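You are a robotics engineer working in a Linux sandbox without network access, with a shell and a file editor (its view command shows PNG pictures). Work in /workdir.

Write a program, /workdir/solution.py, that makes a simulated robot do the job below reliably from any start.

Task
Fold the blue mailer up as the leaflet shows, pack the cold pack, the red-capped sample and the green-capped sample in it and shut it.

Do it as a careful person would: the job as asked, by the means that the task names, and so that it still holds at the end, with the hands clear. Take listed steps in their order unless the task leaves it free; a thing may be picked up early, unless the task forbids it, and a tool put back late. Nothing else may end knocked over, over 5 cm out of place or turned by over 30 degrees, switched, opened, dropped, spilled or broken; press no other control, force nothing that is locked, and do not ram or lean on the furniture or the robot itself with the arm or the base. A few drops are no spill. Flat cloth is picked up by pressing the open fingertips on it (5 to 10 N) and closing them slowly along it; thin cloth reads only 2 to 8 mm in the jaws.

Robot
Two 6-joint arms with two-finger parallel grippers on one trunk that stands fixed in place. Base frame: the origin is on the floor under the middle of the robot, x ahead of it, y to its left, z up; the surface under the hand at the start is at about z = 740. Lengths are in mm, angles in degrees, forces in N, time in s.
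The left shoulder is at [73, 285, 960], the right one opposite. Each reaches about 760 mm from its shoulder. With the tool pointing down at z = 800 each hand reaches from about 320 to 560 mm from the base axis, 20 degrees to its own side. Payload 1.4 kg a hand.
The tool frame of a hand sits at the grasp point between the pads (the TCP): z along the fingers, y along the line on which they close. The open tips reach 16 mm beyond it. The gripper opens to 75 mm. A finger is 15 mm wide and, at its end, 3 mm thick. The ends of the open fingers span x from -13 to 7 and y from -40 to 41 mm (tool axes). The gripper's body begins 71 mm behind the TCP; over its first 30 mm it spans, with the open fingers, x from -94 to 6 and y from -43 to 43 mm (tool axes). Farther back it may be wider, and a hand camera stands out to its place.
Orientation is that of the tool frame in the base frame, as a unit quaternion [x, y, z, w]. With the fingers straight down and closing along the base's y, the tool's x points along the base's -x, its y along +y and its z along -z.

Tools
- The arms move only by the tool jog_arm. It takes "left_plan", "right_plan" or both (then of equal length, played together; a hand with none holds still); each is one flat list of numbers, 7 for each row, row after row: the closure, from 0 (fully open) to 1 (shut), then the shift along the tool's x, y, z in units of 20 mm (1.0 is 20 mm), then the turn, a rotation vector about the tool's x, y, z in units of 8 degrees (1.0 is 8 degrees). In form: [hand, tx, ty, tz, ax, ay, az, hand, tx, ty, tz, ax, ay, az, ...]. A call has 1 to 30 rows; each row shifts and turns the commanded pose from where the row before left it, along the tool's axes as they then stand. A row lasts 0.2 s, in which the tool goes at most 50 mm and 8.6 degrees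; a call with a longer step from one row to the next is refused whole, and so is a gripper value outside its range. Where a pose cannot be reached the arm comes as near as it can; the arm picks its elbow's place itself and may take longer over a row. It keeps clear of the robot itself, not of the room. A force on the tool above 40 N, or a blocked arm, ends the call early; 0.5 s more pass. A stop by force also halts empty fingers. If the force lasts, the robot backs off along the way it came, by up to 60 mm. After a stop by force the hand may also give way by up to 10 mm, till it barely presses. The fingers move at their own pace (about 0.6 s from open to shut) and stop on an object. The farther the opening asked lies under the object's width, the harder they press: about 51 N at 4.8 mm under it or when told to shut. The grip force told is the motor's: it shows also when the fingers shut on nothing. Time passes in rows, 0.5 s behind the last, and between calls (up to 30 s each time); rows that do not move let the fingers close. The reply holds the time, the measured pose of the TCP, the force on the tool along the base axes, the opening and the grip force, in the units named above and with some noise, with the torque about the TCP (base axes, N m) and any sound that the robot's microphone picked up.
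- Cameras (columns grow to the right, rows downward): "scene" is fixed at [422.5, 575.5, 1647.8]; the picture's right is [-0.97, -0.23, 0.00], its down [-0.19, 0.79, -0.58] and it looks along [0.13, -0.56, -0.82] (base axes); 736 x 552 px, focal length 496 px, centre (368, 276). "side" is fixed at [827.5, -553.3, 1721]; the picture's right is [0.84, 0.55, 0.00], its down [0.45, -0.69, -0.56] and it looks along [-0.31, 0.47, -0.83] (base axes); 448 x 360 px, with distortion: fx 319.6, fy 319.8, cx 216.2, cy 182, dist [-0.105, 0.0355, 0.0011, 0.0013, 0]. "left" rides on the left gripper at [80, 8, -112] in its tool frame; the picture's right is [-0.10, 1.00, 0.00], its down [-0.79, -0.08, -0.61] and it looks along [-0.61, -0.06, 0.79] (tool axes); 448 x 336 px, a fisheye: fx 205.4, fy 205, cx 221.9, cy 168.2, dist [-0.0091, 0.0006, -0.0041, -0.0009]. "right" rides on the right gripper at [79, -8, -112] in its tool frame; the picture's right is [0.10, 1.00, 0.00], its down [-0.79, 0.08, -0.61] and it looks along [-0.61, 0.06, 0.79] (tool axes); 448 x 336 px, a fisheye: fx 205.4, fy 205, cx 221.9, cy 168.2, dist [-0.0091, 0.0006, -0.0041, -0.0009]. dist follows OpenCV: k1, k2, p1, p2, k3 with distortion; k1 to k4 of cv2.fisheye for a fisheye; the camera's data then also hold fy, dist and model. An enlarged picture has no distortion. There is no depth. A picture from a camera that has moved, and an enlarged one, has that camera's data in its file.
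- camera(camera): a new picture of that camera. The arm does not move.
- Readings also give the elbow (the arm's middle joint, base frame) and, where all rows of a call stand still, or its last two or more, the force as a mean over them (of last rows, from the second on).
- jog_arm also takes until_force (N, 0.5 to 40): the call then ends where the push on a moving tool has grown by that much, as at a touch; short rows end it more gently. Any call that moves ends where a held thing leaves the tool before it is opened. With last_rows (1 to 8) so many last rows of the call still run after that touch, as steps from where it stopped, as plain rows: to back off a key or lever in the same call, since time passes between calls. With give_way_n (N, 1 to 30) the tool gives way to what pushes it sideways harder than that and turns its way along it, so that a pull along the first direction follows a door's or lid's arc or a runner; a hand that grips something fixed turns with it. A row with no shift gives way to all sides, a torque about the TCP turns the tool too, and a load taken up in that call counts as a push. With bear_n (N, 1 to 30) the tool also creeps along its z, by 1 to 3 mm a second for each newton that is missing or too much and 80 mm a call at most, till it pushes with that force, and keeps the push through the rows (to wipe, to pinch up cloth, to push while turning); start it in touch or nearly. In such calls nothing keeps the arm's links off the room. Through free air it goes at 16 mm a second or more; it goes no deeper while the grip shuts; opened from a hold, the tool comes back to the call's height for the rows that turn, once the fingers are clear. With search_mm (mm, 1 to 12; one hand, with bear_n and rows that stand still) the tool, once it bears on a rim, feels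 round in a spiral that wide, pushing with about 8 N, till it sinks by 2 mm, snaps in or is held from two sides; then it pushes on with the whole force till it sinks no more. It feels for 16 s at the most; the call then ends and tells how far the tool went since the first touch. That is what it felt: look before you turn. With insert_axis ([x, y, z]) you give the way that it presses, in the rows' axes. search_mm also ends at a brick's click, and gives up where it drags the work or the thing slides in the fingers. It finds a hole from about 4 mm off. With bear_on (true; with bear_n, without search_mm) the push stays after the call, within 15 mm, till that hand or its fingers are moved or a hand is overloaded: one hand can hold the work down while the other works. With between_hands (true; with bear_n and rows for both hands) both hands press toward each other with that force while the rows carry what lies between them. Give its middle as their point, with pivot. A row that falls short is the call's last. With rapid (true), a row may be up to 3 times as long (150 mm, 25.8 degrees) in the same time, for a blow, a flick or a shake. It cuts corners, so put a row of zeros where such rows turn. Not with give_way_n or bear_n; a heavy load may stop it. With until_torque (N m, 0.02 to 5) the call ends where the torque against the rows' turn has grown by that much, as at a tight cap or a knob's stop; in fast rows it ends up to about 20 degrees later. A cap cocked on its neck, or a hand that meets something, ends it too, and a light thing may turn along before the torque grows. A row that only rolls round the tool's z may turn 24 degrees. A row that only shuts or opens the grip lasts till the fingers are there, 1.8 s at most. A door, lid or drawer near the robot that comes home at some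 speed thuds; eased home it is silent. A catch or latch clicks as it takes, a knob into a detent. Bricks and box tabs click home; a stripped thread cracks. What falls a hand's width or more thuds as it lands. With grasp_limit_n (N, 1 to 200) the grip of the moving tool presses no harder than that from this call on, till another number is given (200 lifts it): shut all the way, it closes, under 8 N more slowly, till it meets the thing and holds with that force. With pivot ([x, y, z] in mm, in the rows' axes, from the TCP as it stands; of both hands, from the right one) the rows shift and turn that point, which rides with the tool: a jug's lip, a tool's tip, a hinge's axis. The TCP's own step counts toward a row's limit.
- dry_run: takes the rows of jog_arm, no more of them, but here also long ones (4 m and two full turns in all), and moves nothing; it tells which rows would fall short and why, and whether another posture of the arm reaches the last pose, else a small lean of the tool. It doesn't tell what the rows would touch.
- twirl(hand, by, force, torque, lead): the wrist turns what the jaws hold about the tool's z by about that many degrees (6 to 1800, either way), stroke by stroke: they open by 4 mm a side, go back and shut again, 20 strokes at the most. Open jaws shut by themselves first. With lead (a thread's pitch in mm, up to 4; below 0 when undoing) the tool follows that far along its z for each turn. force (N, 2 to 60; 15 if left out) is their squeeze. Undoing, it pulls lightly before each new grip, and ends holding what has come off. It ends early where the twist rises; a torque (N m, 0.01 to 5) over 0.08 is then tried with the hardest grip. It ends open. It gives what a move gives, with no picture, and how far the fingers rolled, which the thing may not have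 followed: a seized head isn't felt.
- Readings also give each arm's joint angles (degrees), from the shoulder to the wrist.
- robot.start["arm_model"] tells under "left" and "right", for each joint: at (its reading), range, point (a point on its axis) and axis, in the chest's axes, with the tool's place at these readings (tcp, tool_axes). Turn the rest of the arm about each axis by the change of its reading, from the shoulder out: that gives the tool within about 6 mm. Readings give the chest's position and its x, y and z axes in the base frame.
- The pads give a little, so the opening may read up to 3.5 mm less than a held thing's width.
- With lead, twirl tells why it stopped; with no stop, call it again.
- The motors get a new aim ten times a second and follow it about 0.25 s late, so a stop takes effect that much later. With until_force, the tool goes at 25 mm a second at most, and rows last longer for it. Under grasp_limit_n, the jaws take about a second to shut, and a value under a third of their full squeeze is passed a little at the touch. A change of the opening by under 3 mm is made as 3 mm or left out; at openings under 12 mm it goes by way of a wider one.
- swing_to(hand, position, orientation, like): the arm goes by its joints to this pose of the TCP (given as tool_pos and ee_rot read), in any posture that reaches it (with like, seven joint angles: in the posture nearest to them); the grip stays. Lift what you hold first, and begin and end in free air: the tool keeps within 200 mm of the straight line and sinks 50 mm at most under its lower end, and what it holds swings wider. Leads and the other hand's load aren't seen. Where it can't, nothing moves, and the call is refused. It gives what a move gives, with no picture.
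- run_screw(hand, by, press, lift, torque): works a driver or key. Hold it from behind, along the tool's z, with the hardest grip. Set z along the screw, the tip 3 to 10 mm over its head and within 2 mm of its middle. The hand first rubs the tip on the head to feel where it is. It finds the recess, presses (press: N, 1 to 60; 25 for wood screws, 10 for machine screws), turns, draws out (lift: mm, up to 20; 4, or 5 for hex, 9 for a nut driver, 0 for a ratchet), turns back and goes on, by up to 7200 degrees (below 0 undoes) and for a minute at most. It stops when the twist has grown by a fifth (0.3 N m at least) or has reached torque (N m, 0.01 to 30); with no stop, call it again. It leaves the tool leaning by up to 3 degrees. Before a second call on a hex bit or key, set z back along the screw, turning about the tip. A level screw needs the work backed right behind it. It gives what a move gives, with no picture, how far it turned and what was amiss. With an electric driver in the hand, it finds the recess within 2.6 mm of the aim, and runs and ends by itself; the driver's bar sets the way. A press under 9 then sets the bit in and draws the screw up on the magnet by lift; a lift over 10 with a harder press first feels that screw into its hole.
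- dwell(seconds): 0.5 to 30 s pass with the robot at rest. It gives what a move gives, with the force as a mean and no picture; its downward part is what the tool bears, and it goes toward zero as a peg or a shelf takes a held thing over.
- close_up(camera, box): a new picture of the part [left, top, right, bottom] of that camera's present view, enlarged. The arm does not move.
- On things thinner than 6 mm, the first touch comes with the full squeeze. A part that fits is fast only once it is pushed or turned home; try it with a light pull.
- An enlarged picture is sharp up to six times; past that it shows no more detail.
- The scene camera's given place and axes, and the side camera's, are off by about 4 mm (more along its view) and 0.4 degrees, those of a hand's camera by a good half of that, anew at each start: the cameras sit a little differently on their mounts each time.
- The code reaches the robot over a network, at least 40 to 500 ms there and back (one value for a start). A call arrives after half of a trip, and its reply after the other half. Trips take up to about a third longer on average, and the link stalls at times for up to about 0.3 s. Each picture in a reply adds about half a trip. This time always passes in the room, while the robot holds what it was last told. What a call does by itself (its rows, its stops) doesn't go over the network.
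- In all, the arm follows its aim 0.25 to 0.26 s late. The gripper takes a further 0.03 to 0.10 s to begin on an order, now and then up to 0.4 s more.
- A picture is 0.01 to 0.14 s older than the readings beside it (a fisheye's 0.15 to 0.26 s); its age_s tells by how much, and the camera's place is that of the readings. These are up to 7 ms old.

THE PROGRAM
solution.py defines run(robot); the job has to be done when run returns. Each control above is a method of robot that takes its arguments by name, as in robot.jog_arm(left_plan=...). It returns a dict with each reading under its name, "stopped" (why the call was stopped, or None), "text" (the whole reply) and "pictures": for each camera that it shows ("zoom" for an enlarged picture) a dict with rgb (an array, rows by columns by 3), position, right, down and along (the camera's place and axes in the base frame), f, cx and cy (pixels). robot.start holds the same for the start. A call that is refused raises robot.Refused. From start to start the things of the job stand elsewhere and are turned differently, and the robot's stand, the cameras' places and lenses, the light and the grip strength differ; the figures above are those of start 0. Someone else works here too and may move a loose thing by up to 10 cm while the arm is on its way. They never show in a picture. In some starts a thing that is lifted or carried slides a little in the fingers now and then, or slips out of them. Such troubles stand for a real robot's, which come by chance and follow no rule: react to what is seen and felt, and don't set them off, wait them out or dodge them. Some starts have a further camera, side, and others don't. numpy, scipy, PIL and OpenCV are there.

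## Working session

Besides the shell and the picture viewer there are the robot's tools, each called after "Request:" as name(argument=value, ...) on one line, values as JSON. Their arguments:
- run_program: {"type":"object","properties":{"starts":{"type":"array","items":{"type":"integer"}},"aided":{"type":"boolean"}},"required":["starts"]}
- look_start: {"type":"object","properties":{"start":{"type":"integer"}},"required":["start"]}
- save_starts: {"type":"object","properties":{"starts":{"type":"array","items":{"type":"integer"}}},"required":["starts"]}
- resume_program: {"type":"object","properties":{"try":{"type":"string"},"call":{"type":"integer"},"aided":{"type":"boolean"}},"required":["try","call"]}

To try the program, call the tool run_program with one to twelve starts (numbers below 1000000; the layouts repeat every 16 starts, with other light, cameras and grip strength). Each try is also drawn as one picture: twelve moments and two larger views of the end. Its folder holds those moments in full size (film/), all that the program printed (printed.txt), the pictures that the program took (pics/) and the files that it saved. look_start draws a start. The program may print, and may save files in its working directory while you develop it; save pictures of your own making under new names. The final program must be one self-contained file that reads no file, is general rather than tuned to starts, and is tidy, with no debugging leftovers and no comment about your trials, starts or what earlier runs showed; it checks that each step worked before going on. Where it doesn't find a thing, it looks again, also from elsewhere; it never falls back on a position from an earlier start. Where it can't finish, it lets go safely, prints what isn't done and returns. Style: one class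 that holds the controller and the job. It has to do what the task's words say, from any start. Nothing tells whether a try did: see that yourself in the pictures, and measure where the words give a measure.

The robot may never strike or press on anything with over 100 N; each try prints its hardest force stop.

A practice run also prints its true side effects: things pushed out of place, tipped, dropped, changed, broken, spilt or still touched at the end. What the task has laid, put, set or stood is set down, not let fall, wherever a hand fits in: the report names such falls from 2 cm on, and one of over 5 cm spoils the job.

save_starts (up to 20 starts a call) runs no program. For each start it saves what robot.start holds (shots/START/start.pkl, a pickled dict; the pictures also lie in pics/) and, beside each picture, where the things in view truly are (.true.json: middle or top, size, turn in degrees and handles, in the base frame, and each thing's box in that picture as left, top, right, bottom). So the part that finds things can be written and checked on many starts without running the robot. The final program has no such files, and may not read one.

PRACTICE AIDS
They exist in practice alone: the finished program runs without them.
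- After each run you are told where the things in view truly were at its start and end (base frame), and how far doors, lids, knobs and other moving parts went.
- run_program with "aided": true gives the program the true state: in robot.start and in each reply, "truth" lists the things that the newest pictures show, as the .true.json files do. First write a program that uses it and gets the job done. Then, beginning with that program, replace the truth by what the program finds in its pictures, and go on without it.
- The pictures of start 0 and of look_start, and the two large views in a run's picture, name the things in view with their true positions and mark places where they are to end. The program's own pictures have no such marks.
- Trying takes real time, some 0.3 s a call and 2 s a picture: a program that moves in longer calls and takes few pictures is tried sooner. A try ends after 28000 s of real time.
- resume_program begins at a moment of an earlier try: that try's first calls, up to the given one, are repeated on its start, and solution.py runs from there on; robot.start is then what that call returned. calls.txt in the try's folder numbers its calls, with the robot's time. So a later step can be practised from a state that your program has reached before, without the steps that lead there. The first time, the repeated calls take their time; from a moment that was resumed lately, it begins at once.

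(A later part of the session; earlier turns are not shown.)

View /tmp/a.png

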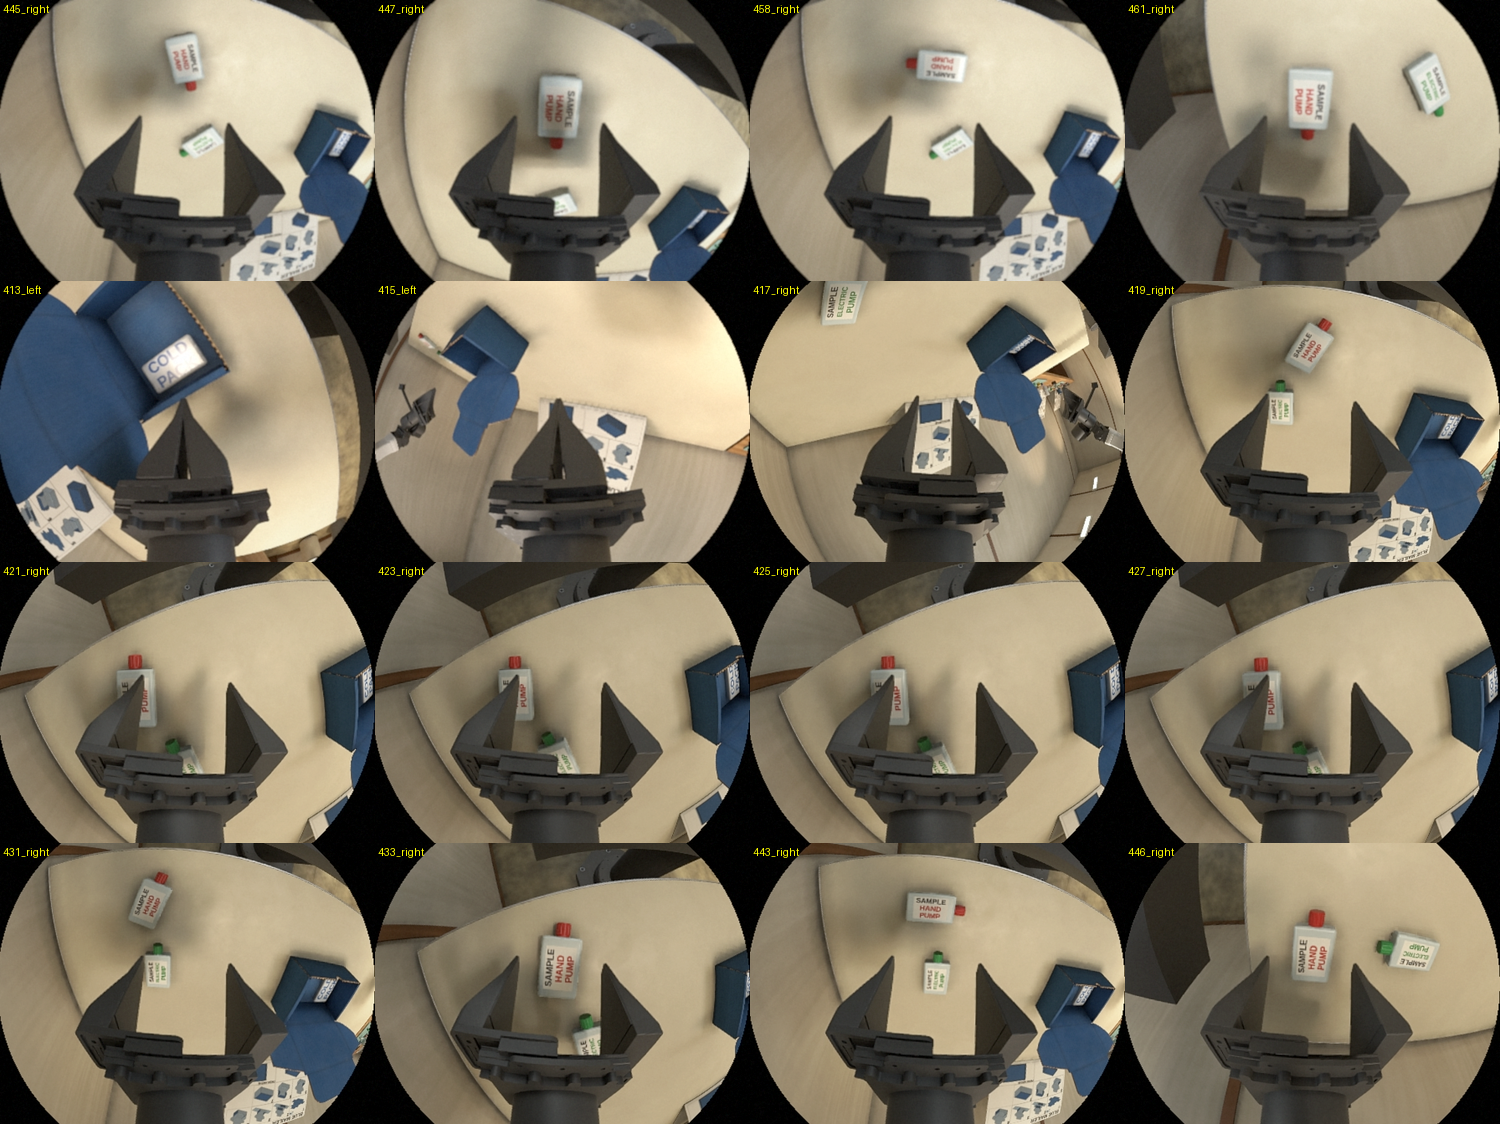

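Request:
run_program(starts=[312,313,314,315,1000,1001,1002,1003,4013,5007,70002,123460])

```text
start 312: the program ran to its end; ended at 955 s after 478 calls; force stops 0; side effects: none; picture: runs/121_start312/film.png
truly, at the start (base frame, mm): blue mailer middle [389.0, 47.0, 741.0], turned -93.0 degrees; cold pack middle [427.0, 469.0, 748.0], turned -106.0 degrees; blue mailer inside top [393.0, 46.0, 743.0], turned -93.0 degrees; red-capped sample middle [330.0, -353.0, 748.0], turned -138.0 degrees; green-capped sample middle [455.0, -287.0, 748.0], turned 129.0 degrees; blue mailer front wall middle [291.0, 52.0, 741.0], turned to 0.0 degrees (shut 90.0, open 0.0); blue mailer left front ear middle [299.0, 174.0, 741.0], turned to -0.0 degrees (shut 90.0, open 0.0); blue mailer right inner wall middle [377.0, -167.0, 741.0], turned to 0.0 degrees (shut 90.0, open 0.0); blue mailer right wall top middle [379.0, -128.0, 741.0], turned to 0.0 degrees (shut 90.0, open 0.0); blue mailer right front ear middle [286.0, -71.0, 741.0], turned to -0.0 degrees (shut 90.0, open 0.0); blue mailer right outer wall middle [381.0, -88.0, 741.0], turned to 0.0 degrees (shut 90.0, open 0.0); blue mailer left outer wall middle [396.0, 181.0, 741.0], turned to 0.0 degrees (shut 90.0, open 0.0); blue mailer left wall top middle [398.0, 221.0, 741.0], turned to 0.0 degrees (shut 90.0, open 0.0); blue mailer right back ear middle [479.0, -81.0, 741.0], turned to 0.0 degrees (shut 90.0, open 0.0); blue mailer left inner wall middle [400.0, 260.0, 741.0], turned to 0.0 degrees (shut 90.0, open 0.0); blue mailer back wall middle [487.0, 41.0, 741.0], turned to -0.0 degrees (shut 90.0, open 0.0)
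truly, at the end (base frame, mm): blue mailer middle [471.0, -14.0, 741.0], turned -88.0 degrees; cold pack middle [469.0, 40.0, 751.0], turned -179.0 degrees; blue mailer inside top [475.0, -14.0, 743.0], turned -88.0 degrees; red-capped sample middle [472.0, -73.0, 751.0], turned -176.0 degrees; blue mailer left wall top middle [468.0, 81.0, 814.0], turned to 91.5 degrees (shut 90.0, open 0.0); blue mailer right wall top middle [474.0, -109.0, 815.0], turned to 87.3 degrees (shut 90.0, open 0.0); blue mailer left outer wall middle [468.0, 85.0, 778.0], turned to 89.6 degrees (shut 90.0, open 0.0); blue mailer right outer wall middle [474.0, -112.0, 778.0], turned to 89.6 degrees (shut 90.0, open 0.0); blue mailer left front ear middle [434.0, 80.0, 777.0], turned to 89.5 degrees (shut 90.0, open 0.0); blue mailer right front ear middle [440.0, -110.0, 777.0], turned to 89.6 degrees (shut 90.0, open 0.0); blue mailer left inner wall middle [468.0, 78.0, 778.0], turned to 88.0 degrees (shut 90.0, open 0.0); blue mailer left lid wing middle [470.0, 74.0, 785.0], turned to 89.2 degrees (shut 90.0, open 0.0); blue mailer left back ear middle [501.0, 82.0, 776.0], turned to 89.6 degrees (shut 90.0, open 0.0); blue mailer right inner wall middle [474.0, -105.0, 779.0], turned to 92.4 degrees (shut 90.0, open 0.0); blue mailer right lid wing middle [475.0, -101.0, 785.0], turned to 88.9 degrees (shut 90.0, open 0.0); blue mailer right back ear middle [507.0, -108.0, 776.0], turned to 89.6 degrees (shut 90.0, open 0.0)
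truly, parts that move: blue mailer front wall turns from 90 (shut) to 0 (open) degrees: 0 at the start, 0 to 143.9 on the way, 89.3 at the end; blue mailer left front ear turns from 90 (shut) to 0 (open) degrees: -0 at the start, -23.2 to 157.3 on the way, 89.5 at the end; blue mailer right inner wall turns from 90 (shut) to 0 (open) degrees: 0 at the start, -1.3 to 136 on the way, 92.4 at the end; blue mailer right wall top turns from 90 (shut) to 0 (open) degrees: 0 at the start, -1.3 to 91 on the way, 87.3 at the end; blue mailer right front ear turns from 90 (shut) to 0 (open) degrees: -0 at the start, -20.3 to 160.7 on the way, 89.6 at the end; blue mailer right outer wall turns from 90 (shut) to 0 (open) degrees: 0 at the start, 0 to 90.4 on the way, 89.6 at the end; blue mailer left outer wall turns from 90 (shut) to 0 (open) degrees: 0 at the start, 0 to 90.3 on the way, 89.6 at the end; blue mailer left wall top turns from 90 (shut) to 0 (open) degrees: 0 at the start, -1 to 99.4 on the way, 91.5 at the end
The mailer is folded, packed and shut.

start 313: the program ran to its end; ended at 992 s after 473 calls; force stops 0; side effects: none; picture: runs/121_start313/film.png
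truly, at the start (base frame, mm): blue mailer middle [387.0, 34.0, 741.0], turned -92.0 degrees; cold pack middle [383.0, 458.0, 748.0], turned -11.0 degrees; blue mailer inside top [391.0, 33.0, 743.0], turned -92.0 degrees; red-capped sample middle [359.0, -348.0, 748.0], turned 94.0 degrees; green-capped sample middle [499.0, -268.0, 748.0], turned -7.0 degrees; blue mailer front wall middle [289.0, 38.0, 741.0], turned to 0.0 degrees (shut 90.0, open 0.0); blue mailer right front ear middle [285.0, -85.0, 741.0], turned to -0.0 degrees (shut 90.0, open 0.0); blue mailer left front ear middle [295.0, 160.0, 741.0], turned to -0.0 degrees (shut 90.0, open 0.0); blue mailer right wall top middle [379.0, -141.0, 741.0], turned to 0.0 degrees (shut 90.0, open 0.0); blue mailer right inner wall middle [377.0, -180.0, 741.0], turned to 0.0 degrees (shut 90.0, open 0.0); blue mailer right outer wall middle [381.0, -101.0, 741.0], turned to 0.0 degrees (shut 90.0, open 0.0); blue mailer left outer wall middle [393.0, 168.0, 741.0], turned to 0.0 degrees (shut 90.0, open 0.0); blue mailer left wall top middle [394.0, 208.0, 741.0], turned to 0.0 degrees (shut 90.0, open 0.0); blue mailer right back ear middle [478.0, -93.0, 741.0], turned to 0.0 degrees (shut 90.0, open 0.0); blue mailer left inner wall middle [396.0, 248.0, 741.0], turned to 0.0 degrees (shut 90.0, open 0.0); blue mailer back wall middle [485.0, 29.0, 741.0], turned to -0.0 degrees (shut 90.0, open 0.0)
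truly, at the end (base frame, mm): blue mailer middle [452.0, -39.0, 741.0], turned -92.0 degrees; cold pack middle [457.0, 18.0, 751.0], turned -3.0 degrees; blue mailer inside top [456.0, -39.0, 743.0], turned -92.0 degrees; red-capped sample middle [454.0, -98.0, 751.0], turned -177.0 degrees; green-capped sample middle [450.0, -45.0, 751.0], turned -1.0 degrees; blue mailer left wall top middle [455.0, 56.0, 814.0], turned to 94.3 degrees (shut 90.0, open 0.0); blue mailer right wall top middle [448.0, -134.0, 815.0], turned to 85.9 degrees (shut 90.0, open 0.0); blue mailer left outer wall middle [455.0, 59.0, 778.0], turned to 89.7 degrees (shut 90.0, open 0.0); blue mailer left front ear middle [421.0, 57.0, 777.0], turned to 89.6 degrees (shut 90.0, open 0.0); blue mailer right outer wall middle [448.0, -137.0, 778.0], turned to 89.7 degrees (shut 90.0, open 0.0); blue mailer left inner wall middle [455.0, 53.0, 778.0], turned to 85.6 degrees (shut 90.0, open 0.0); blue mailer left lid wing middle [457.0, 49.0, 785.0], turned to 88.7 degrees (shut 90.0, open 0.0); blue mailer left back ear middle [489.0, 55.0, 776.0], turned to 89.6 degrees (shut 90.0, open 0.0); blue mailer right inner wall middle [448.0, -131.0, 779.0], turned to 94.0 degrees (shut 90.0, open 0.0); blue mailer right front ear middle [414.0, -133.0, 777.0], turned to 89.6 degrees (shut 90.0, open 0.0); blue mailer right lid wing middle [450.0, -127.0, 785.0], turned to 88.7 degrees (shut 90.0, open 0.0)
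truly, parts that move: blue mailer front wall turns from 90 (shut) to 0 (open) degrees: 0 at the start, 0 to 144 on the way, 89.4 at the end; blue mailer right front ear turns from 90 (shut) to 0 (open) degrees: -0 at the start, -20.4 to 159.2 on the way, 89.6 at the end; blue mailer left front ear turns from 90 (shut) to 0 (open) degrees: -0 at the start, -23.3 to 155.1 on the way, 89.6 at the end; blue mailer right wall top turns from 90 (shut) to 0 (open) degrees: 0 at the start, -1 to 89.9 on the way, 85.9 at the end; blue mailer right inner wall turns from 90 (shut) to 0 (open) degrees: 0 at the start, -1.3 to 137.7 on the way, 94 at the end; blue mailer right outer wall turns from 90 (shut) to 0 (open) degrees: 0 at the start, 0 to 90.4 on the way, 89.7 at the end; blue mailer left outer wall turns from 90 (shut) to 0 (open) degrees: 0 at the start, 0 to 90.3 on the way, 89.7 at the end; blue mailer left wall top turns from 90 (shut) to 0 (open) degrees: 0 at the start, 0 to 99.6 on the way, 94.3 at the end
The mailer is folded, packed and shut.

start 314: the program ran to its end; ended at 1061 s after 522 calls; force stops 0; side effects: none; picture: runs/121_start314/film.png
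truly, at the start (base frame, mm): blue mailer middle [349.0, 61.0, 741.0], turned -90.0 degrees; cold pack middle [339.0, 470.0, 748.0], turned 175.0 degrees; blue mailer inside top [353.0, 61.0, 743.0], turned -90.0 degrees; red-capped sample middle [285.0, -261.0, 748.0], turned -137.0 degrees; green-capped sample middle [402.0, -340.0, 748.0], turned -95.0 degrees; blue mailer right inner wall middle [349.0, -153.0, 741.0], turned to 0.0 degrees (shut 90.0, open 0.0); blue mailer right wall top middle [349.0, -114.0, 741.0], turned to 0.0 degrees (shut 90.0, open 0.0); blue mailer left front ear middle [252.0, 184.0, 741.0], turned to -0.0 degrees (shut 90.0, open 0.0); blue mailer right outer wall middle [349.0, -74.0, 741.0], turned to 0.0 degrees (shut 90.0, open 0.0); blue mailer left outer wall middle [349.0, 196.0, 741.0], turned to 0.0 degrees (shut 90.0, open 0.0); blue mailer right front ear middle [252.0, -62.0, 741.0], turned to -0.0 degrees (shut 90.0, open 0.0); blue mailer left wall top middle [349.0, 236.0, 741.0], turned to 0.0 degrees (shut 90.0, open 0.0); blue mailer front wall middle [251.0, 61.0, 741.0], turned to 0.0 degrees (shut 90.0, open 0.0); blue mailer left inner wall middle [349.0, 275.0, 741.0], turned to 0.0 degrees (shut 90.0, open 0.0); blue mailer left back ear middle [446.0, 184.0, 741.0], turned to 0.0 degrees (shut 90.0, open 0.0); blue mailer right back ear middle [446.0, -61.0, 741.0], turned to 0.0 degrees (shut 90.0, open 0.0)
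truly, at the end (base frame, mm): blue mailer middle [460.0, -13.0, 741.0], turned -85.0 degrees; cold pack middle [458.0, 41.0, 751.0], turned -175.0 degrees; blue mailer inside top [464.0, -13.0, 743.0], turned -85.0 degrees; red-capped sample middle [469.0, -71.0, 751.0], turned -174.0 degrees; green-capped sample middle [461.0, -19.0, 751.0], turned 6.0 degrees; blue mailer left wall top middle [451.0, 82.0, 814.0], turned to 92.7 degrees (shut 90.0, open 0.0); blue mailer right wall top middle [469.0, -108.0, 815.0], turned to 87.5 degrees (shut 90.0, open 0.0); blue mailer left outer wall middle [451.0, 85.0, 778.0], turned to 89.7 degrees (shut 90.0, open 0.0); blue mailer right outer wall middle [470.0, -111.0, 778.0], turned to 89.6 degrees (shut 90.0, open 0.0); blue mailer right front ear middle [435.0, -111.0, 777.0], turned to 89.5 degrees (shut 90.0, open 0.0); blue mailer left back ear middle [485.0, 85.0, 776.0], turned to 89.6 degrees (shut 90.0, open 0.0); blue mailer left inner wall middle [452.0, 78.0, 778.0], turned to 87.5 degrees (shut 90.0, open 0.0); blue mailer left lid wing middle [454.0, 75.0, 785.0], turned to 88.4 degrees (shut 90.0, open 0.0); blue mailer right inner wall middle [469.0, -104.0, 779.0], turned to 92.0 degrees (shut 90.0, open 0.0); blue mailer right lid wing middle [470.0, -100.0, 785.0], turned to 89.1 degrees (shut 90.0, open 0.0); blue mailer left front ear middle [417.0, 78.0, 777.0], turned to 89.6 degrees (shut 90.0, open 0.0)
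truly, parts that move: blue mailer right inner wall turns from 90 (shut) to 0 (open) degrees: 0 at the start, -2.6 to 135.8 on the way, 92 at the end; blue mailer right wall top turns from 90 (shut) to 0 (open) degrees: 0 at the start, 0 to 91 on the way, 87.5 at the end; blue mailer left front ear turns from 90 (shut) to 0 (open) degrees: -0 at the start, -26.8 to 159.6 on the way, 89.6 at the end; blue mailer right outer wall turns from 90 (shut) to 0 (open) degrees: 0 at the start, 0 to 90.4 on the way, 89.6 at the end; blue mailer left outer wall turns from 90 (shut) to 0 (open) degrees: 0 at the start, 0 to 90.3 on the way, 89.7 at the end; blue mailer right front ear turns from 90 (shut) to 0 (open) degrees: -0 at the start, -24.4 to 158.5 on the way, 89.5 at the end; blue mailer left wall top turns from 90 (shut) to 0 (open) degrees: 0 at the start, -1.7 to 99.4 on the way, 92.7 at the end; blue mailer front wall turns from 90 (shut) to 0 (open) degrees: 0 at the start, 0 to 145.4 on the way, 89.3 at the end
The mailer is folded, packed and shut.

start 315: the program ran to its end; ended at 1022 s after 497 calls; force stops 0; side effects: none; picture: runs/121_start315/film.png
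truly, at the start (base frame, mm): blue mailer middle [389.0, -4.0, 741.0], turned -93.0 degrees; cold pack middle [373.0, 462.0, 748.0], turned 162.0 degrees; blue mailer inside top [393.0, -4.0, 743.0], turned -93.0 degrees; red-capped sample middle [359.0, -371.0, 748.0], turned 47.0 degrees; green-capped sample middle [476.0, -298.0, 748.0], turned 70.0 degrees; blue mailer left front ear middle [300.0, 125.0, 741.0], turned to -0.0 degrees (shut 90.0, open 0.0); blue mailer front wall middle [292.0, 2.0, 741.0], turned to 0.0 degrees (shut 90.0, open 0.0); blue mailer right front ear middle [285.0, -120.0, 741.0], turned to -0.0 degrees (shut 90.0, open 0.0); blue mailer left outer wall middle [398.0, 131.0, 741.0], turned to 0.0 degrees (shut 90.0, open 0.0); blue mailer left wall top middle [400.0, 171.0, 741.0], turned to 0.0 degrees (shut 90.0, open 0.0); blue mailer right outer wall middle [381.0, -139.0, 741.0], turned to 0.0 degrees (shut 90.0, open 0.0); blue mailer left inner wall middle [402.0, 210.0, 741.0], turned to 0.0 degrees (shut 90.0, open 0.0); blue mailer right wall top middle [379.0, -178.0, 741.0], turned to 0.0 degrees (shut 90.0, open 0.0); blue mailer right inner wall middle [376.0, -217.0, 741.0], turned to 0.0 degrees (shut 90.0, open 0.0); blue mailer left back ear middle [493.0, 113.0, 741.0], turned to 0.0 degrees (shut 90.0, open 0.0); blue mailer back wall middle [487.0, -10.0, 741.0], turned to -0.0 degrees (shut 90.0, open 0.0)
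truly, at the end (base frame, mm): blue mailer middle [449.0, -25.0, 741.0], turned -91.0 degrees; cold pack middle [452.0, 30.0, 751.0], turned 178.0 degrees; blue mailer inside top [453.0, -25.0, 743.0], turned -91.0 degrees; green-capped sample middle [449.0, -31.0, 751.0], turned 0.0 degrees; blue mailer right wall top middle [448.0, -120.0, 815.0], turned to 86.5 degrees (shut 90.0, open 0.0); blue mailer left wall top middle [450.0, 70.0, 814.0], turned to 94.4 degrees (shut 90.0, open 0.0); blue mailer left outer wall middle [450.0, 73.0, 778.0], turned to 89.7 degrees (shut 90.0, open 0.0); blue mailer right front ear middle [414.0, -120.0, 777.0], turned to 89.6 degrees (shut 90.0, open 0.0); blue mailer left front ear middle [416.0, 70.0, 777.0], turned to 89.6 degrees (shut 90.0, open 0.0); blue mailer right outer wall middle [448.0, -124.0, 778.0], turned to 89.6 degrees (shut 90.0, open 0.0); blue mailer left inner wall middle [450.0, 66.0, 778.0], turned to 85.3 degrees (shut 90.0, open 0.0); blue mailer left lid wing middle [452.0, 62.0, 785.0], turned to 88.9 degrees (shut 90.0, open 0.0); blue mailer right lid wing middle [450.0, -113.0, 785.0], turned to 88.9 degrees (shut 90.0, open 0.0); blue mailer left back ear middle [484.0, 70.0, 776.0], turned to 89.6 degrees (shut 90.0, open 0.0); blue mailer right inner wall middle [448.0, -117.0, 779.0], turned to 93.2 degrees (shut 90.0, open 0.0); blue mailer right back ear middle [481.0, -121.0, 776.0], turned to 89.6 degrees (shut 90.0, open 0.0)
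truly, parts that move: blue mailer left front ear turns from 90 (shut) to 0 (open) degrees: -0 at the start, -24.9 to 159.6 on the way, 89.6 at the end; blue mailer front wall turns from 90 (shut) to 0 (open) degrees: 0 at the start, 0 to 144.6 on the way, 89.3 at the end; blue mailer right front ear turns from 90 (shut) to 0 (open) degrees: -0 at the start, -22.2 to 157.4 on the way, 89.6 at the end; blue mailer left outer wall turns from 90 (shut) to 0 (open) degrees: 0 at the start, 0 to 90.3 on the way, 89.7 at the end; blue mailer left wall top turns from 90 (shut) to 0 (open) degrees: 0 at the start, -0.7 to 99.1 on the way, 94.4 at the end; blue mailer right outer wall turns from 90 (shut) to 0 (open) degrees: 0 at the start, 0 to 90.4 on the way, 89.6 at the end; blue mailer left inner wall turns from 90 (shut) to 0 (open) degrees: 0 at the start, -2.3 to 99.6 on the way, 85.3 at the end; blue mailer right wall top turns from 90 (shut) to 0 (open) degrees: 0 at the start, -0.3 to 90 on the way, 86.5 at the end
The mailer is folded, packed and shut.

start 1000: the program ran to its end; ended at 1049 s after 507 calls; force stops 0; side effects: none; picture: runs/121_start1000/film.png
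truly, at the start (base frame, mm): blue mailer middle [389.0, 47.0, 741.0], turned -93.0 degrees; cold pack middle [427.0, 469.0, 748.0], turned -106.0 degrees; blue mailer inside top [393.0, 46.0, 743.0], turned -93.0 degrees; red-capped sample middle [330.0, -353.0, 748.0], turned -138.0 degrees; green-capped sample middle [455.0, -287.0, 748.0], turned 129.0 degrees; blue mailer front wall middle [291.0, 52.0, 741.0], turned to 0.0 degrees (shut 90.0, open 0.0); blue mailer right inner wall middle [377.0, -167.0, 741.0], turned to 0.0 degrees (shut 90.0, open 0.0); blue mailer left front ear middle [299.0, 174.0, 741.0], turned to -0.0 degrees (shut 90.0, open 0.0); blue mailer right wall top middle [379.0, -128.0, 741.0], turned to 0.0 degrees (shut 90.0, open 0.0); blue mailer right front ear middle [286.0, -71.0, 741.0], turned to -0.0 degrees (shut 90.0, open 0.0); blue mailer right outer wall middle [381.0, -88.0, 741.0], turned to 0.0 degrees (shut 90.0, open 0.0); blue mailer left outer wall middle [396.0, 181.0, 741.0], turned to 0.0 degrees (shut 90.0, open 0.0); blue mailer left wall top middle [398.0, 221.0, 741.0], turned to 0.0 degrees (shut 90.0, open 0.0); blue mailer right back ear middle [479.0, -81.0, 741.0], turned to 0.0 degrees (shut 90.0, open 0.0); blue mailer left inner wall middle [400.0, 260.0, 741.0], turned to 0.0 degrees (shut 90.0, open 0.0); blue mailer back wall middle [487.0, 41.0, 741.0], turned to -0.0 degrees (shut 90.0, open 0.0)
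truly, at the end (base frame, mm): blue mailer middle [469.0, -16.0, 741.0], turned -86.0 degrees; cold pack middle [466.0, 38.0, 751.0], turned -176.0 degrees; blue mailer inside top [473.0, -16.0, 743.0], turned -86.0 degrees; red-capped sample middle [474.0, -72.0, 751.0], turned -174.0 degrees; green-capped sample middle [468.0, -19.0, 751.0], turned -175.0 degrees; blue mailer left wall top middle [463.0, 79.0, 814.0], turned to 90.8 degrees (shut 90.0, open 0.0); blue mailer right wall top middle [476.0, -111.0, 815.0], turned to 87.0 degrees (shut 90.0, open 0.0); blue mailer left outer wall middle [462.0, 82.0, 778.0], turned to 89.7 degrees (shut 90.0, open 0.0); blue mailer right outer wall middle [476.0, -114.0, 778.0], turned to 89.6 degrees (shut 90.0, open 0.0); blue mailer left back ear middle [496.0, 81.0, 776.0], turned to 89.6 degrees (shut 90.0, open 0.0); blue mailer right front ear middle [442.0, -113.0, 777.0], turned to 89.6 degrees (shut 90.0, open 0.0); blue mailer left inner wall middle [463.0, 76.0, 778.0], turned to 89.5 degrees (shut 90.0, open 0.0); blue mailer left lid wing middle [465.0, 72.0, 785.0], turned to 88.2 degrees (shut 90.0, open 0.0); blue mailer left front ear middle [429.0, 76.0, 777.0], turned to 89.6 degrees (shut 90.0, open 0.0); blue mailer right inner wall middle [476.0, -107.0, 779.0], turned to 92.8 degrees (shut 90.0, open 0.0); blue mailer right lid wing middle [477.0, -103.0, 785.0], turned to 88.8 degrees (shut 90.0, open 0.0)
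truly, parts that move: blue mailer front wall turns from 90 (shut) to 0 (open) degrees: 0 at the start, 0 to 144.3 on the way, 89.4 at the end; blue mailer right inner wall turns from 90 (shut) to 0 (open) degrees: 0 at the start, -3.6 to 134.6 on the way, 92.8 at the end; blue mailer left front ear turns from 90 (shut) to 0 (open) degrees: -0 at the start, -24.1 to 157.2 on the way, 89.6 at the end; blue mailer right wall top turns from 90 (shut) to 0 (open) degrees: 0 at the start, 0 to 91 on the way, 87 at the end; blue mailer right front ear turns from 90 (shut) to 0 (open) degrees: -0 at the start, -21.3 to 155.5 on the way, 89.6 at the end; blue mailer right outer wall turns from 90 (shut) to 0 (open) degrees: 0 at the start, 0 to 90.4 on the way, 89.6 at the end; blue mailer left outer wall turns from 90 (shut) to 0 (open) degrees: 0 at the start, 0 to 90.4 on the way, 89.7 at the end; blue mailer left wall top turns from 90 (shut) to 0 (open) degrees: 0 at the start, -1.1 to 91.8 on the way, 90.8 at the end
The mailer is folded, packed and shut.

start 1001: the program ran to its end; ended at 1173 s after 493 calls; force stops 0; side effects: none; picture: runs/121_start1001/film.png
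truly, at the start (base frame, mm): blue mailer middle [387.0, 34.0, 741.0], turned -92.0 degrees; cold pack middle [383.0, 458.0, 748.0], turned -11.0 degrees; blue mailer inside top [391.0, 33.0, 743.0], turned -92.0 degrees; red-capped sample middle [359.0, -348.0, 748.0], turned 94.0 degrees; green-capped sample middle [499.0, -268.0, 748.0], turned -7.0 degrees; blue mailer left front ear middle [295.0, 160.0, 741.0], turned to -0.0 degrees (shut 90.0, open 0.0); blue mailer right front ear middle [285.0, -85.0, 741.0], turned to -0.0 degrees (shut 90.0, open 0.0); blue mailer right wall top middle [379.0, -141.0, 741.0], turned to 0.0 degrees (shut 90.0, open 0.0); blue mailer right inner wall middle [377.0, -180.0, 741.0], turned to 0.0 degrees (shut 90.0, open 0.0); blue mailer right outer wall middle [381.0, -101.0, 741.0], turned to 0.0 degrees (shut 90.0, open 0.0); blue mailer left outer wall middle [393.0, 168.0, 741.0], turned to 0.0 degrees (shut 90.0, open 0.0); blue mailer front wall middle [289.0, 38.0, 741.0], turned to 0.0 degrees (shut 90.0, open 0.0); blue mailer left wall top middle [394.0, 208.0, 741.0], turned to 0.0 degrees (shut 90.0, open 0.0); blue mailer left inner wall middle [396.0, 248.0, 741.0], turned to 0.0 degrees (shut 90.0, open 0.0); blue mailer left back ear middle [489.0, 152.0, 741.0], turned to 0.0 degrees (shut 90.0, open 0.0); blue mailer right back ear middle [478.0, -93.0, 741.0], turned to 0.0 degrees (shut 90.0, open 0.0)
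truly, at the end (base frame, mm): blue mailer middle [445.0, -40.0, 741.0], turned -94.0 degrees; cold pack middle [454.0, 13.0, 751.0], turned -5.0 degrees; blue mailer inside top [449.0, -40.0, 743.0], turned -94.0 degrees; red-capped sample middle [443.0, -95.0, 751.0], turned 175.0 degrees; blue mailer left wall top middle [452.0, 55.0, 814.0], turned to 92.6 degrees (shut 90.0, open 0.0); blue mailer right wall top middle [439.0, -135.0, 815.0], turned to 85.5 degrees (shut 90.0, open 0.0); blue mailer left outer wall middle [452.0, 58.0, 778.0], turned to 89.7 degrees (shut 90.0, open 0.0); blue mailer right outer wall middle [439.0, -138.0, 778.0], turned to 89.7 degrees (shut 90.0, open 0.0); blue mailer left front ear middle [418.0, 57.0, 777.0], turned to 89.6 degrees (shut 90.0, open 0.0); blue mailer left inner wall middle [452.0, 52.0, 778.0], turned to 87.7 degrees (shut 90.0, open 0.0); blue mailer left lid wing middle [453.0, 47.0, 785.0], turned to 88.3 degrees (shut 90.0, open 0.0); blue mailer right inner wall middle [439.0, -132.0, 779.0], turned to 94.3 degrees (shut 90.0, open 0.0); blue mailer right back ear middle [472.0, -137.0, 776.0], turned to 89.6 degrees (shut 90.0, open 0.0); blue mailer right lid wing middle [441.0, -128.0, 785.0], turned to 88.9 degrees (shut 90.0, open 0.0); blue mailer left back ear middle [485.0, 52.0, 776.0], turned to 89.6 degrees (shut 90.0, open 0.0); blue mailer lid middle [446.0, -40.0, 812.0], turned to 91.5 degrees (shut 90.0, open 0.0)
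truly, parts that move: blue mailer left front ear turns from 90 (shut) to 0 (open) degrees: -0 at the start, -22.8 to 158.4 on the way, 89.6 at the end; blue mailer right front ear turns from 90 (shut) to 0 (open) degrees: -0 at the start, -19.8 to 157 on the way, 89.6 at the end; blue mailer right wall top turns from 90 (shut) to 0 (open) degrees: 0 at the start, 0 to 89.6 on the way, 85.5 at the end; blue mailer right inner wall turns from 90 (shut) to 0 (open) degrees: 0 at the start, -1.3 to 134.7 on the way, 94.3 at the end; blue mailer right outer wall turns from 90 (shut) to 0 (open) degrees: 0 at the start, 0 to 90.4 on the way, 89.7 at the end; blue mailer left outer wall turns from 90 (shut) to 0 (open) degrees: 0 at the start, 0 to 90.4 on the way, 89.7 at the end; blue mailer front wall turns from 90 (shut) to 0 (open) degrees: 0 at the start, 0 to 143.8 on the way, 89.4 at the end; blue mailer left wall top turns from 90 (shut) to 0 (open) degrees: 0 at the start, -0.9 to 99.3 on the way, 92.6 at the end
The mailer is folded, packed and shut.

start 1002: the program ran to its end; ended at 1053 s after 529 calls; force stops 0; side effects: none; picture: runs/121_start1002/film.png
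truly, at the start (base frame, mm): blue mailer middle [349.0, 61.0, 741.0], turned -90.0 degrees; cold pack middle [339.0, 469.0, 748.0], turned 175.0 degrees; blue mailer inside top [353.0, 61.0, 743.0], turned -90.0 degrees; red-capped sample middle [285.0, -261.0, 748.0], turned -137.0 degrees; green-capped sample middle [402.0, -340.0, 748.0], turned -95.0 degrees; blue mailer left front ear middle [252.0, 184.0, 741.0], turned to -0.0 degrees (shut 90.0, open 0.0); blue mailer left outer wall middle [349.0, 196.0, 741.0], turned to 0.0 degrees (shut 90.0, open 0.0); blue mailer left wall top middle [349.0, 236.0, 741.0], turned to 0.0 degrees (shut 90.0, open 0.0); blue mailer front wall middle [251.0, 61.0, 741.0], turned to 0.0 degrees (shut 90.0, open 0.0); blue mailer left inner wall middle [349.0, 275.0, 741.0], turned to 0.0 degrees (shut 90.0, open 0.0); blue mailer right front ear middle [252.0, -62.0, 741.0], turned to -0.0 degrees (shut 90.0, open 0.0); blue mailer right wall top middle [349.0, -114.0, 741.0], turned to 0.0 degrees (shut 90.0, open 0.0); blue mailer right inner wall middle [349.0, -153.0, 741.0], turned to 0.0 degrees (shut 90.0, open 0.0); blue mailer right outer wall middle [349.0, -74.0, 741.0], turned to 0.0 degrees (shut 90.0, open 0.0); blue mailer left back ear middle [446.0, 184.0, 741.0], turned to 0.0 degrees (shut 90.0, open 0.0); blue mailer back wall middle [447.0, 61.0, 741.0], turned to -0.0 degrees (shut 90.0, open 0.0)
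truly, at the end (base frame, mm): blue mailer middle [451.0, -11.0, 741.0], turned -88.0 degrees; cold pack middle [449.0, 43.0, 751.0], turned -178.0 degrees; blue mailer inside top [455.0, -10.0, 743.0], turned -88.0 degrees; red-capped sample middle [451.0, -67.0, 751.0], turned -176.0 degrees; green-capped sample middle [448.0, -15.0, 751.0], turned -176.0 degrees; blue mailer right wall top middle [454.0, -106.0, 815.0], turned to 87.1 degrees (shut 90.0, open 0.0); blue mailer left wall top middle [447.0, 85.0, 815.0], turned to 89.8 degrees (shut 90.0, open 0.0); blue mailer left outer wall middle [447.0, 88.0, 778.0], turned to 89.7 degrees (shut 90.0, open 0.0); blue mailer right outer wall middle [455.0, -109.0, 778.0], turned to 89.7 degrees (shut 90.0, open 0.0); blue mailer right front ear middle [420.0, -107.0, 777.0], turned to 89.6 degrees (shut 90.0, open 0.0); blue mailer left inner wall middle [447.0, 81.0, 779.0], turned to 90.6 degrees (shut 90.0, open 0.0); blue mailer left front ear middle [413.0, 83.0, 777.0], turned to 89.6 degrees (shut 90.0, open 0.0); blue mailer left lid wing middle [449.0, 77.0, 785.0], turned to 88.2 degrees (shut 90.0, open 0.0); blue mailer right inner wall middle [454.0, -102.0, 779.0], turned to 92.8 degrees (shut 90.0, open 0.0); blue mailer left back ear middle [480.0, 86.0, 776.0], turned to 89.6 degrees (shut 90.0, open 0.0); blue mailer right lid wing middle [456.0, -98.0, 785.0], turned to 88.7 degrees (shut 90.0, open 0.0)
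truly, parts that move: blue mailer left front ear turns from 90 (shut) to 0 (open) degrees: -0 at the start, -27.3 to 158.2 on the way, 89.6 at the end; blue mailer left outer wall turns from 90 (shut) to 0 (open) degrees: 0 at the start, 0 to 90.4 on the way, 89.7 at the end; blue mailer left wall top turns from 90 (shut) to 0 (open) degrees: 0 at the start, -2.1 to 90.9 on the way, 89.8 at the end; blue mailer front wall turns from 90 (shut) to 0 (open) degrees: 0 at the start, 0 to 145.6 on the way, 89.4 at the end; blue mailer left inner wall turns from 90 (shut) to 0 (open) degrees: 0 at the start, -0.9 to 131.5 on the way, 90.6 at the end; blue mailer right front ear turns from 90 (shut) to 0 (open) degrees: -0 at the start, -24.9 to 158.1 on the way, 89.6 at the end; blue mailer right wall top turns from 90 (shut) to 0 (open) degrees: 0 at the start, -0.8 to 91.1 on the way, 87.1 at the end; blue mailer right inner wall turns from 90 (shut) to 0 (open) degrees: 0 at the start, -1.8 to 136.1 on the way, 92.8 at the end
The mailer is folded, packed and shut.

start 1003: the program ran to its end; ended at 1057 s after 486 calls; force stops 0; side effects: none; picture: runs/121_start1003/film.png
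truly, at the start (base frame, mm): blue mailer middle [389.0, -4.0, 741.0], turned -93.0 degrees; cold pack middle [373.0, 462.0, 748.0], turned 162.0 degrees; blue mailer inside top [393.0, -4.0, 743.0], turned -93.0 degrees; red-capped sample middle [359.0, -371.0, 748.0], turned 47.0 degrees; green-capped sample middle [477.0, -298.0, 748.0], turned 70.0 degrees; blue mailer right front ear middle [285.0, -120.0, 741.0], turned to -0.0 degrees (shut 90.0, open 0.0); blue mailer left front ear middle [300.0, 125.0, 741.0], turned to -0.0 degrees (shut 90.0, open 0.0); blue mailer right wall top middle [379.0, -178.0, 741.0], turned to 0.0 degrees (shut 90.0, open 0.0); blue mailer right outer wall middle [381.0, -138.0, 741.0], turned to 0.0 degrees (shut 90.0, open 0.0); blue mailer front wall middle [292.0, 2.0, 741.0], turned to 0.0 degrees (shut 90.0, open 0.0); blue mailer right inner wall middle [376.0, -217.0, 741.0], turned to 0.0 degrees (shut 90.0, open 0.0); blue mailer left outer wall middle [397.0, 131.0, 741.0], turned to 0.0 degrees (shut 90.0, open 0.0); blue mailer left wall top middle [400.0, 171.0, 741.0], turned to 0.0 degrees (shut 90.0, open 0.0); blue mailer left inner wall middle [402.0, 210.0, 741.0], turned to 0.0 degrees (shut 90.0, open 0.0); blue mailer right back ear middle [478.0, -132.0, 741.0], turned to 0.0 degrees (shut 90.0, open 0.0); blue mailer left back ear middle [493.0, 113.0, 741.0], turned to 0.0 degrees (shut 90.0, open 0.0)
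truly, at the end (base frame, mm): blue mailer middle [442.0, -28.0, 741.0], turned -89.0 degrees; cold pack middle [443.0, 26.0, 751.0], turned -180.0 degrees; blue mailer inside top [446.0, -28.0, 743.0], turned -89.0 degrees; red-capped sample middle [445.0, -89.0, 751.0], turned 4.0 degrees; green-capped sample middle [440.0, -35.0, 751.0], turned 1.0 degrees; blue mailer right wall top middle [444.0, -123.0, 815.0], turned to 86.1 degrees (shut 90.0, open 0.0); blue mailer left wall top middle [441.0, 68.0, 815.0], turned to 89.3 degrees (shut 90.0, open 0.0); blue mailer right outer wall middle [444.0, -126.0, 778.0], turned to 89.7 degrees (shut 90.0, open 0.0); blue mailer left outer wall middle [441.0, 71.0, 778.0], turned to 89.6 degrees (shut 90.0, open 0.0); blue mailer right front ear middle [409.0, -123.0, 777.0], turned to 89.6 degrees (shut 90.0, open 0.0); blue mailer right inner wall middle [444.0, -119.0, 779.0], turned to 93.9 degrees (shut 90.0, open 0.0); blue mailer right lid wing middle [445.0, -115.0, 785.0], turned to 88.6 degrees (shut 90.0, open 0.0); blue mailer right back ear middle [477.0, -122.0, 776.0], turned to 89.6 degrees (shut 90.0, open 0.0); blue mailer left front ear middle [407.0, 67.0, 777.0], turned to 89.6 degrees (shut 90.0, open 0.0); blue mailer left inner wall middle [441.0, 64.0, 779.0], turned to 90.6 degrees (shut 90.0, open 0.0); blue mailer left lid wing middle [443.0, 60.0, 785.0], turned to 88.7 degrees (shut 90.0, open 0.0)
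truly, parts that move: blue mailer right front ear turns from 90 (shut) to 0 (open) degrees: -0 at the start, -24.2 to 162.8 on the way, 89.6 at the end; blue mailer left front ear turns from 90 (shut) to 0 (open) degrees: -0 at the start, -26.6 to 157 on the way, 89.6 at the end; blue mailer right wall top turns from 90 (shut) to 0 (open) degrees: 0 at the start, -1.2 to 90.4 on the way, 86.1 at the end; blue mailer right outer wall turns from 90 (shut) to 0 (open) degrees: 0 at the start, 0 to 90.4 on the way, 89.7 at the end; blue mailer front wall turns from 90 (shut) to 0 (open) degrees: 0 at the start, 0 to 145.3 on the way, 89.3 at the end; blue mailer right inner wall turns from 90 (shut) to 0 (open) degrees: 0 at the start, -1.9 to 138.9 on the way, 93.9 at the end; blue mailer left outer wall turns from 90 (shut) to 0 (open) degrees: 0 at the start, 0 to 90.4 on the way, 89.6 at the end; blue mailer left wall top turns from 90 (shut) to 0 (open) degrees: 0 at the start, -0.8 to 91 on the way, 89.3 at the end
The mailer is folded, packed and shut.

start 4013: the program ran to its end; ended at 1001 s after 482 calls; force stops 0; side effects: none; picture: runs/121_start4013/film.png
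truly, at the start (base frame, mm): blue mailer middle [387.0, -120.0, 741.0], turned -97.0 degrees; cold pack middle [419.0, 316.0, 748.0], turned -108.0 degrees; blue mailer inside top [391.0, -120.0, 743.0], turned -97.0 degrees; red-capped sample middle [350.0, -458.0, 748.0], turned 19.0 degrees; green-capped sample middle [500.0, -476.0, 748.0], turned -80.0 degrees; blue mailer left front ear middle [305.0, 14.0, 741.0], turned to -0.0 degrees (shut 90.0, open 0.0); blue mailer front wall middle [290.0, -108.0, 741.0], turned to 0.0 degrees (shut 90.0, open 0.0); blue mailer left outer wall middle [403.0, 15.0, 741.0], turned to 0.0 degrees (shut 90.0, open 0.0); blue mailer left wall top middle [408.0, 54.0, 741.0], turned to 0.0 degrees (shut 90.0, open 0.0); blue mailer left inner wall middle [412.0, 93.0, 741.0], turned to 0.0 degrees (shut 90.0, open 0.0); blue mailer left back ear middle [497.0, -9.0, 741.0], turned to 0.0 degrees (shut 90.0, open 0.0); blue mailer right front ear middle [276.0, -230.0, 741.0], turned to -0.0 degrees (shut 90.0, open 0.0); blue mailer back wall middle [484.0, -131.0, 741.0], turned to -0.0 degrees (shut 90.0, open 0.0); blue mailer right outer wall middle [371.0, -254.0, 741.0], turned to 0.0 degrees (shut 90.0, open 0.0); blue mailer right inner wall middle [361.0, -332.0, 741.0], turned to 0.0 degrees (shut 90.0, open 0.0); blue mailer right wall top middle [366.0, -293.0, 741.0], turned to 0.0 degrees (shut 90.0, open 0.0)
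truly, at the end (base frame, mm): blue mailer middle [450.0, -28.0, 741.0], turned -89.0 degrees; cold pack middle [452.0, 25.0, 751.0], turned 180.0 degrees; blue mailer inside top [454.0, -28.0, 743.0], turned -89.0 degrees; green-capped sample middle [449.0, -33.0, 751.0], turned 2.0 degrees; blue mailer right wall top middle [451.0, -123.0, 815.0], turned to 89.6 degrees (shut 90.0, open 0.0); blue mailer left wall top middle [449.0, 67.0, 815.0], turned to 87.2 degrees (shut 90.0, open 0.0); blue mailer right outer wall middle [451.0, -127.0, 778.0], turned to 89.6 degrees (shut 90.0, open 0.0); blue mailer right front ear middle [417.0, -124.0, 777.0], turned to 89.5 degrees (shut 90.0, open 0.0); blue mailer left outer wall middle [449.0, 70.0, 778.0], turned to 89.7 degrees (shut 90.0, open 0.0); blue mailer right inner wall middle [451.0, -120.0, 779.0], turned to 89.8 degrees (shut 90.0, open 0.0); blue mailer right lid wing middle [453.0, -116.0, 785.0], turned to 89.2 degrees (shut 90.0, open 0.0); blue mailer right back ear middle [484.0, -123.0, 776.0], turned to 89.6 degrees (shut 90.0, open 0.0); blue mailer left front ear middle [415.0, 67.0, 777.0], turned to 89.6 degrees (shut 90.0, open 0.0); blue mailer left inner wall middle [449.0, 64.0, 779.0], turned to 93.2 degrees (shut 90.0, open 0.0); blue mailer left lid wing middle [451.0, 60.0, 785.0], turned to 88.3 degrees (shut 90.0, open 0.0); blue mailer left back ear middle [483.0, 67.0, 776.0], turned to 89.6 degrees (shut 90.0, open 0.0)
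truly, parts that move: blue mailer left front ear turns from 90 (shut) to 0 (open) degrees: -0 at the start, -21.3 to 162 on the way, 89.6 at the end; blue mailer front wall turns from 90 (shut) to 0 (open) degrees: 0 at the start, 0 to 144.3 on the way, 89.3 at the end; blue mailer left outer wall turns from 90 (shut) to 0 (open) degrees: 0 at the start, 0 to 90.4 on the way, 89.7 at the end; blue mailer left wall top turns from 90 (shut) to 0 (open) degrees: 0 at the start, -0.7 to 90.1 on the way, 87.2 at the end; blue mailer left inner wall turns from 90 (shut) to 0 (open) degrees: 0 at the start, -1.4 to 135.3 on the way, 93.2 at the end; blue mailer left back ear turns from 90 (shut) to 0 (open) degrees: 0 at the start, 0 to 154 on the way, 89.6 at the end; blue mailer right front ear turns from 90 (shut) to 0 (open) degrees: -0 at the start, -24.1 to 159 on the way, 89.5 at the end; blue mailer back wall turns from 90 (shut) to 0 (open) degrees: -0 at the start, -0 to 91.1 on the way, 90.7 at the end
The mailer is folded, packed and shut.

start 5007: the program ran to its end; ended at 1068 s after 509 calls; force stops 0; side effects: none; picture: runs/121_start5007/film.png
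truly, at the start (base frame, mm): blue mailer middle [337.0, 50.0, 741.0], turned -86.0 degrees; cold pack middle [365.0, 479.0, 748.0], turned 94.0 degrees; blue mailer inside top [341.0, 50.0, 743.0], turned -86.0 degrees; red-capped sample middle [336.0, -305.0, 748.0], turned -29.0 degrees; green-capped sample middle [443.0, -265.0, 748.0], turned 97.0 degrees; blue mailer right front ear middle [248.0, -79.0, 741.0], turned to -0.0 degrees (shut 90.0, open 0.0); blue mailer right outer wall middle [346.0, -85.0, 741.0], turned to 0.0 degrees (shut 90.0, open 0.0); blue mailer right wall top middle [348.0, -125.0, 741.0], turned to 0.0 degrees (shut 90.0, open 0.0); blue mailer right inner wall middle [351.0, -164.0, 741.0], turned to 0.0 degrees (shut 90.0, open 0.0); blue mailer left outer wall middle [328.0, 184.0, 741.0], turned to 0.0 degrees (shut 90.0, open 0.0); blue mailer left wall top middle [325.0, 224.0, 741.0], turned to 0.0 degrees (shut 90.0, open 0.0); blue mailer left front ear middle [232.0, 166.0, 741.0], turned to -0.0 degrees (shut 90.0, open 0.0); blue mailer front wall middle [239.0, 43.0, 741.0], turned to 0.0 degrees (shut 90.0, open 0.0); blue mailer left inner wall middle [323.0, 263.0, 741.0], turned to 0.0 degrees (shut 90.0, open 0.0); blue mailer right back ear middle [441.0, -66.0, 741.0], turned to 0.0 degrees (shut 90.0, open 0.0); blue mailer left back ear middle [425.0, 178.0, 741.0], turned to 0.0 degrees (shut 90.0, open 0.0)
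truly, at the end (base frame, mm): blue mailer middle [464.0, -26.0, 741.0], turned -92.0 degrees; cold pack middle [466.0, 29.0, 751.0], turned -3.0 degrees; blue mailer inside top [468.0, -27.0, 743.0], turned -92.0 degrees; red-capped sample middle [462.0, -86.0, 751.0], turned -3.0 degrees; green-capped sample middle [459.0, -31.0, 751.0], turned 179.0 degrees; blue mailer right wall top middle [460.0, -121.0, 815.0], turned to 82.5 degrees (shut 90.0, open 0.0); blue mailer left wall top middle [468.0, 69.0, 814.0], turned to 92.1 degrees (shut 90.0, open 0.0); blue mailer right outer wall middle [460.0, -125.0, 778.0], turned to 89.7 degrees (shut 90.0, open 0.0); blue mailer left outer wall middle [468.0, 72.0, 778.0], turned to 89.7 degrees (shut 90.0, open 0.0); blue mailer right back ear middle [494.0, -123.0, 776.0], turned to 89.6 degrees (shut 90.0, open 0.0); blue mailer right inner wall middle [460.0, -118.0, 779.0], turned to 97.1 degrees (shut 90.0, open 0.0); blue mailer right lid wing middle [462.0, -114.0, 785.0], turned to 89.0 degrees (shut 90.0, open 0.0); blue mailer left front ear middle [434.0, 70.0, 777.0], turned to 89.6 degrees (shut 90.0, open 0.0); blue mailer right front ear middle [426.0, -120.0, 777.0], turned to 89.6 degrees (shut 90.0, open 0.0); blue mailer left inner wall middle [468.0, 65.0, 778.0], turned to 88.2 degrees (shut 90.0, open 0.0); blue mailer left lid wing middle [470.0, 61.0, 785.0], turned to 88.3 degrees (shut 90.0, open 0.0)
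truly, parts that move: blue mailer right front ear turns from 90 (shut) to 0 (open) degrees: -0 at the start, -21.8 to 158.9 on the way, 89.6 at the end; blue mailer right outer wall turns from 90 (shut) to 0 (open) degrees: 0 at the start, 0 to 90.4 on the way, 89.7 at the end; blue mailer right wall top turns from 90 (shut) to 0 (open) degrees: 0 at the start, -0.6 to 86 on the way, 82.5 at the end; blue mailer right inner wall turns from 90 (shut) to 0 (open) degrees: 0 at the start, -1.4 to 135.7 on the way, 97.1 at the end; blue mailer left outer wall turns from 90 (shut) to 0 (open) degrees: 0 at the start, 0 to 90.3 on the way, 89.7 at the end; blue mailer left wall top turns from 90 (shut) to 0 (open) degrees: 0 at the start, -0.5 to 99.6 on the way, 92.1 at the end; blue mailer left front ear turns from 90 (shut) to 0 (open) degrees: -0 at the start, -24.5 to 159.5 on the way, 89.6 at the end; blue mailer front wall turns from 90 (shut) to 0 (open) degrees: 0 at the start, 0 to 144.5 on the way, 89.4 at the end
The mailer is folded, packed and shut.

start 70002: the program ran to its end; ended at 1057 s after 515 calls; force stops 0; side effects: none; picture: runs/121_start70002/film.png
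truly, at the start (base frame, mm): blue mailer middle [335.0, -49.0, 741.0], turned -90.0 degrees; cold pack middle [362.0, 420.0, 748.0], turned 158.0 degrees; blue mailer inside top [339.0, -49.0, 743.0], turned -90.0 degrees; red-capped sample middle [276.0, -379.0, 748.0], turned 153.0 degrees; green-capped sample middle [388.0, -424.0, 748.0], turned -179.0 degrees; blue mailer right inner wall middle [333.0, -263.0, 741.0], turned to 0.0 degrees (shut 90.0, open 0.0); blue mailer left front ear middle [239.0, 74.0, 741.0], turned to -0.0 degrees (shut 90.0, open 0.0); blue mailer right wall top middle [334.0, -224.0, 741.0], turned to 0.0 degrees (shut 90.0, open 0.0); blue mailer front wall middle [237.0, -48.0, 741.0], turned to 0.0 degrees (shut 90.0, open 0.0); blue mailer left outer wall middle [336.0, 86.0, 741.0], turned to 0.0 degrees (shut 90.0, open 0.0); blue mailer right outer wall middle [334.0, -184.0, 741.0], turned to 0.0 degrees (shut 90.0, open 0.0); blue mailer left wall top middle [336.0, 126.0, 741.0], turned to 0.0 degrees (shut 90.0, open 0.0); blue mailer right front ear middle [237.0, -171.0, 741.0], turned to -0.0 degrees (shut 90.0, open 0.0); blue mailer left inner wall middle [337.0, 165.0, 741.0], turned to 0.0 degrees (shut 90.0, open 0.0); blue mailer right back ear middle [431.0, -172.0, 741.0], turned to 0.0 degrees (shut 90.0, open 0.0); blue mailer left back ear middle [433.0, 73.0, 741.0], turned to 0.0 degrees (shut 90.0, open 0.0)
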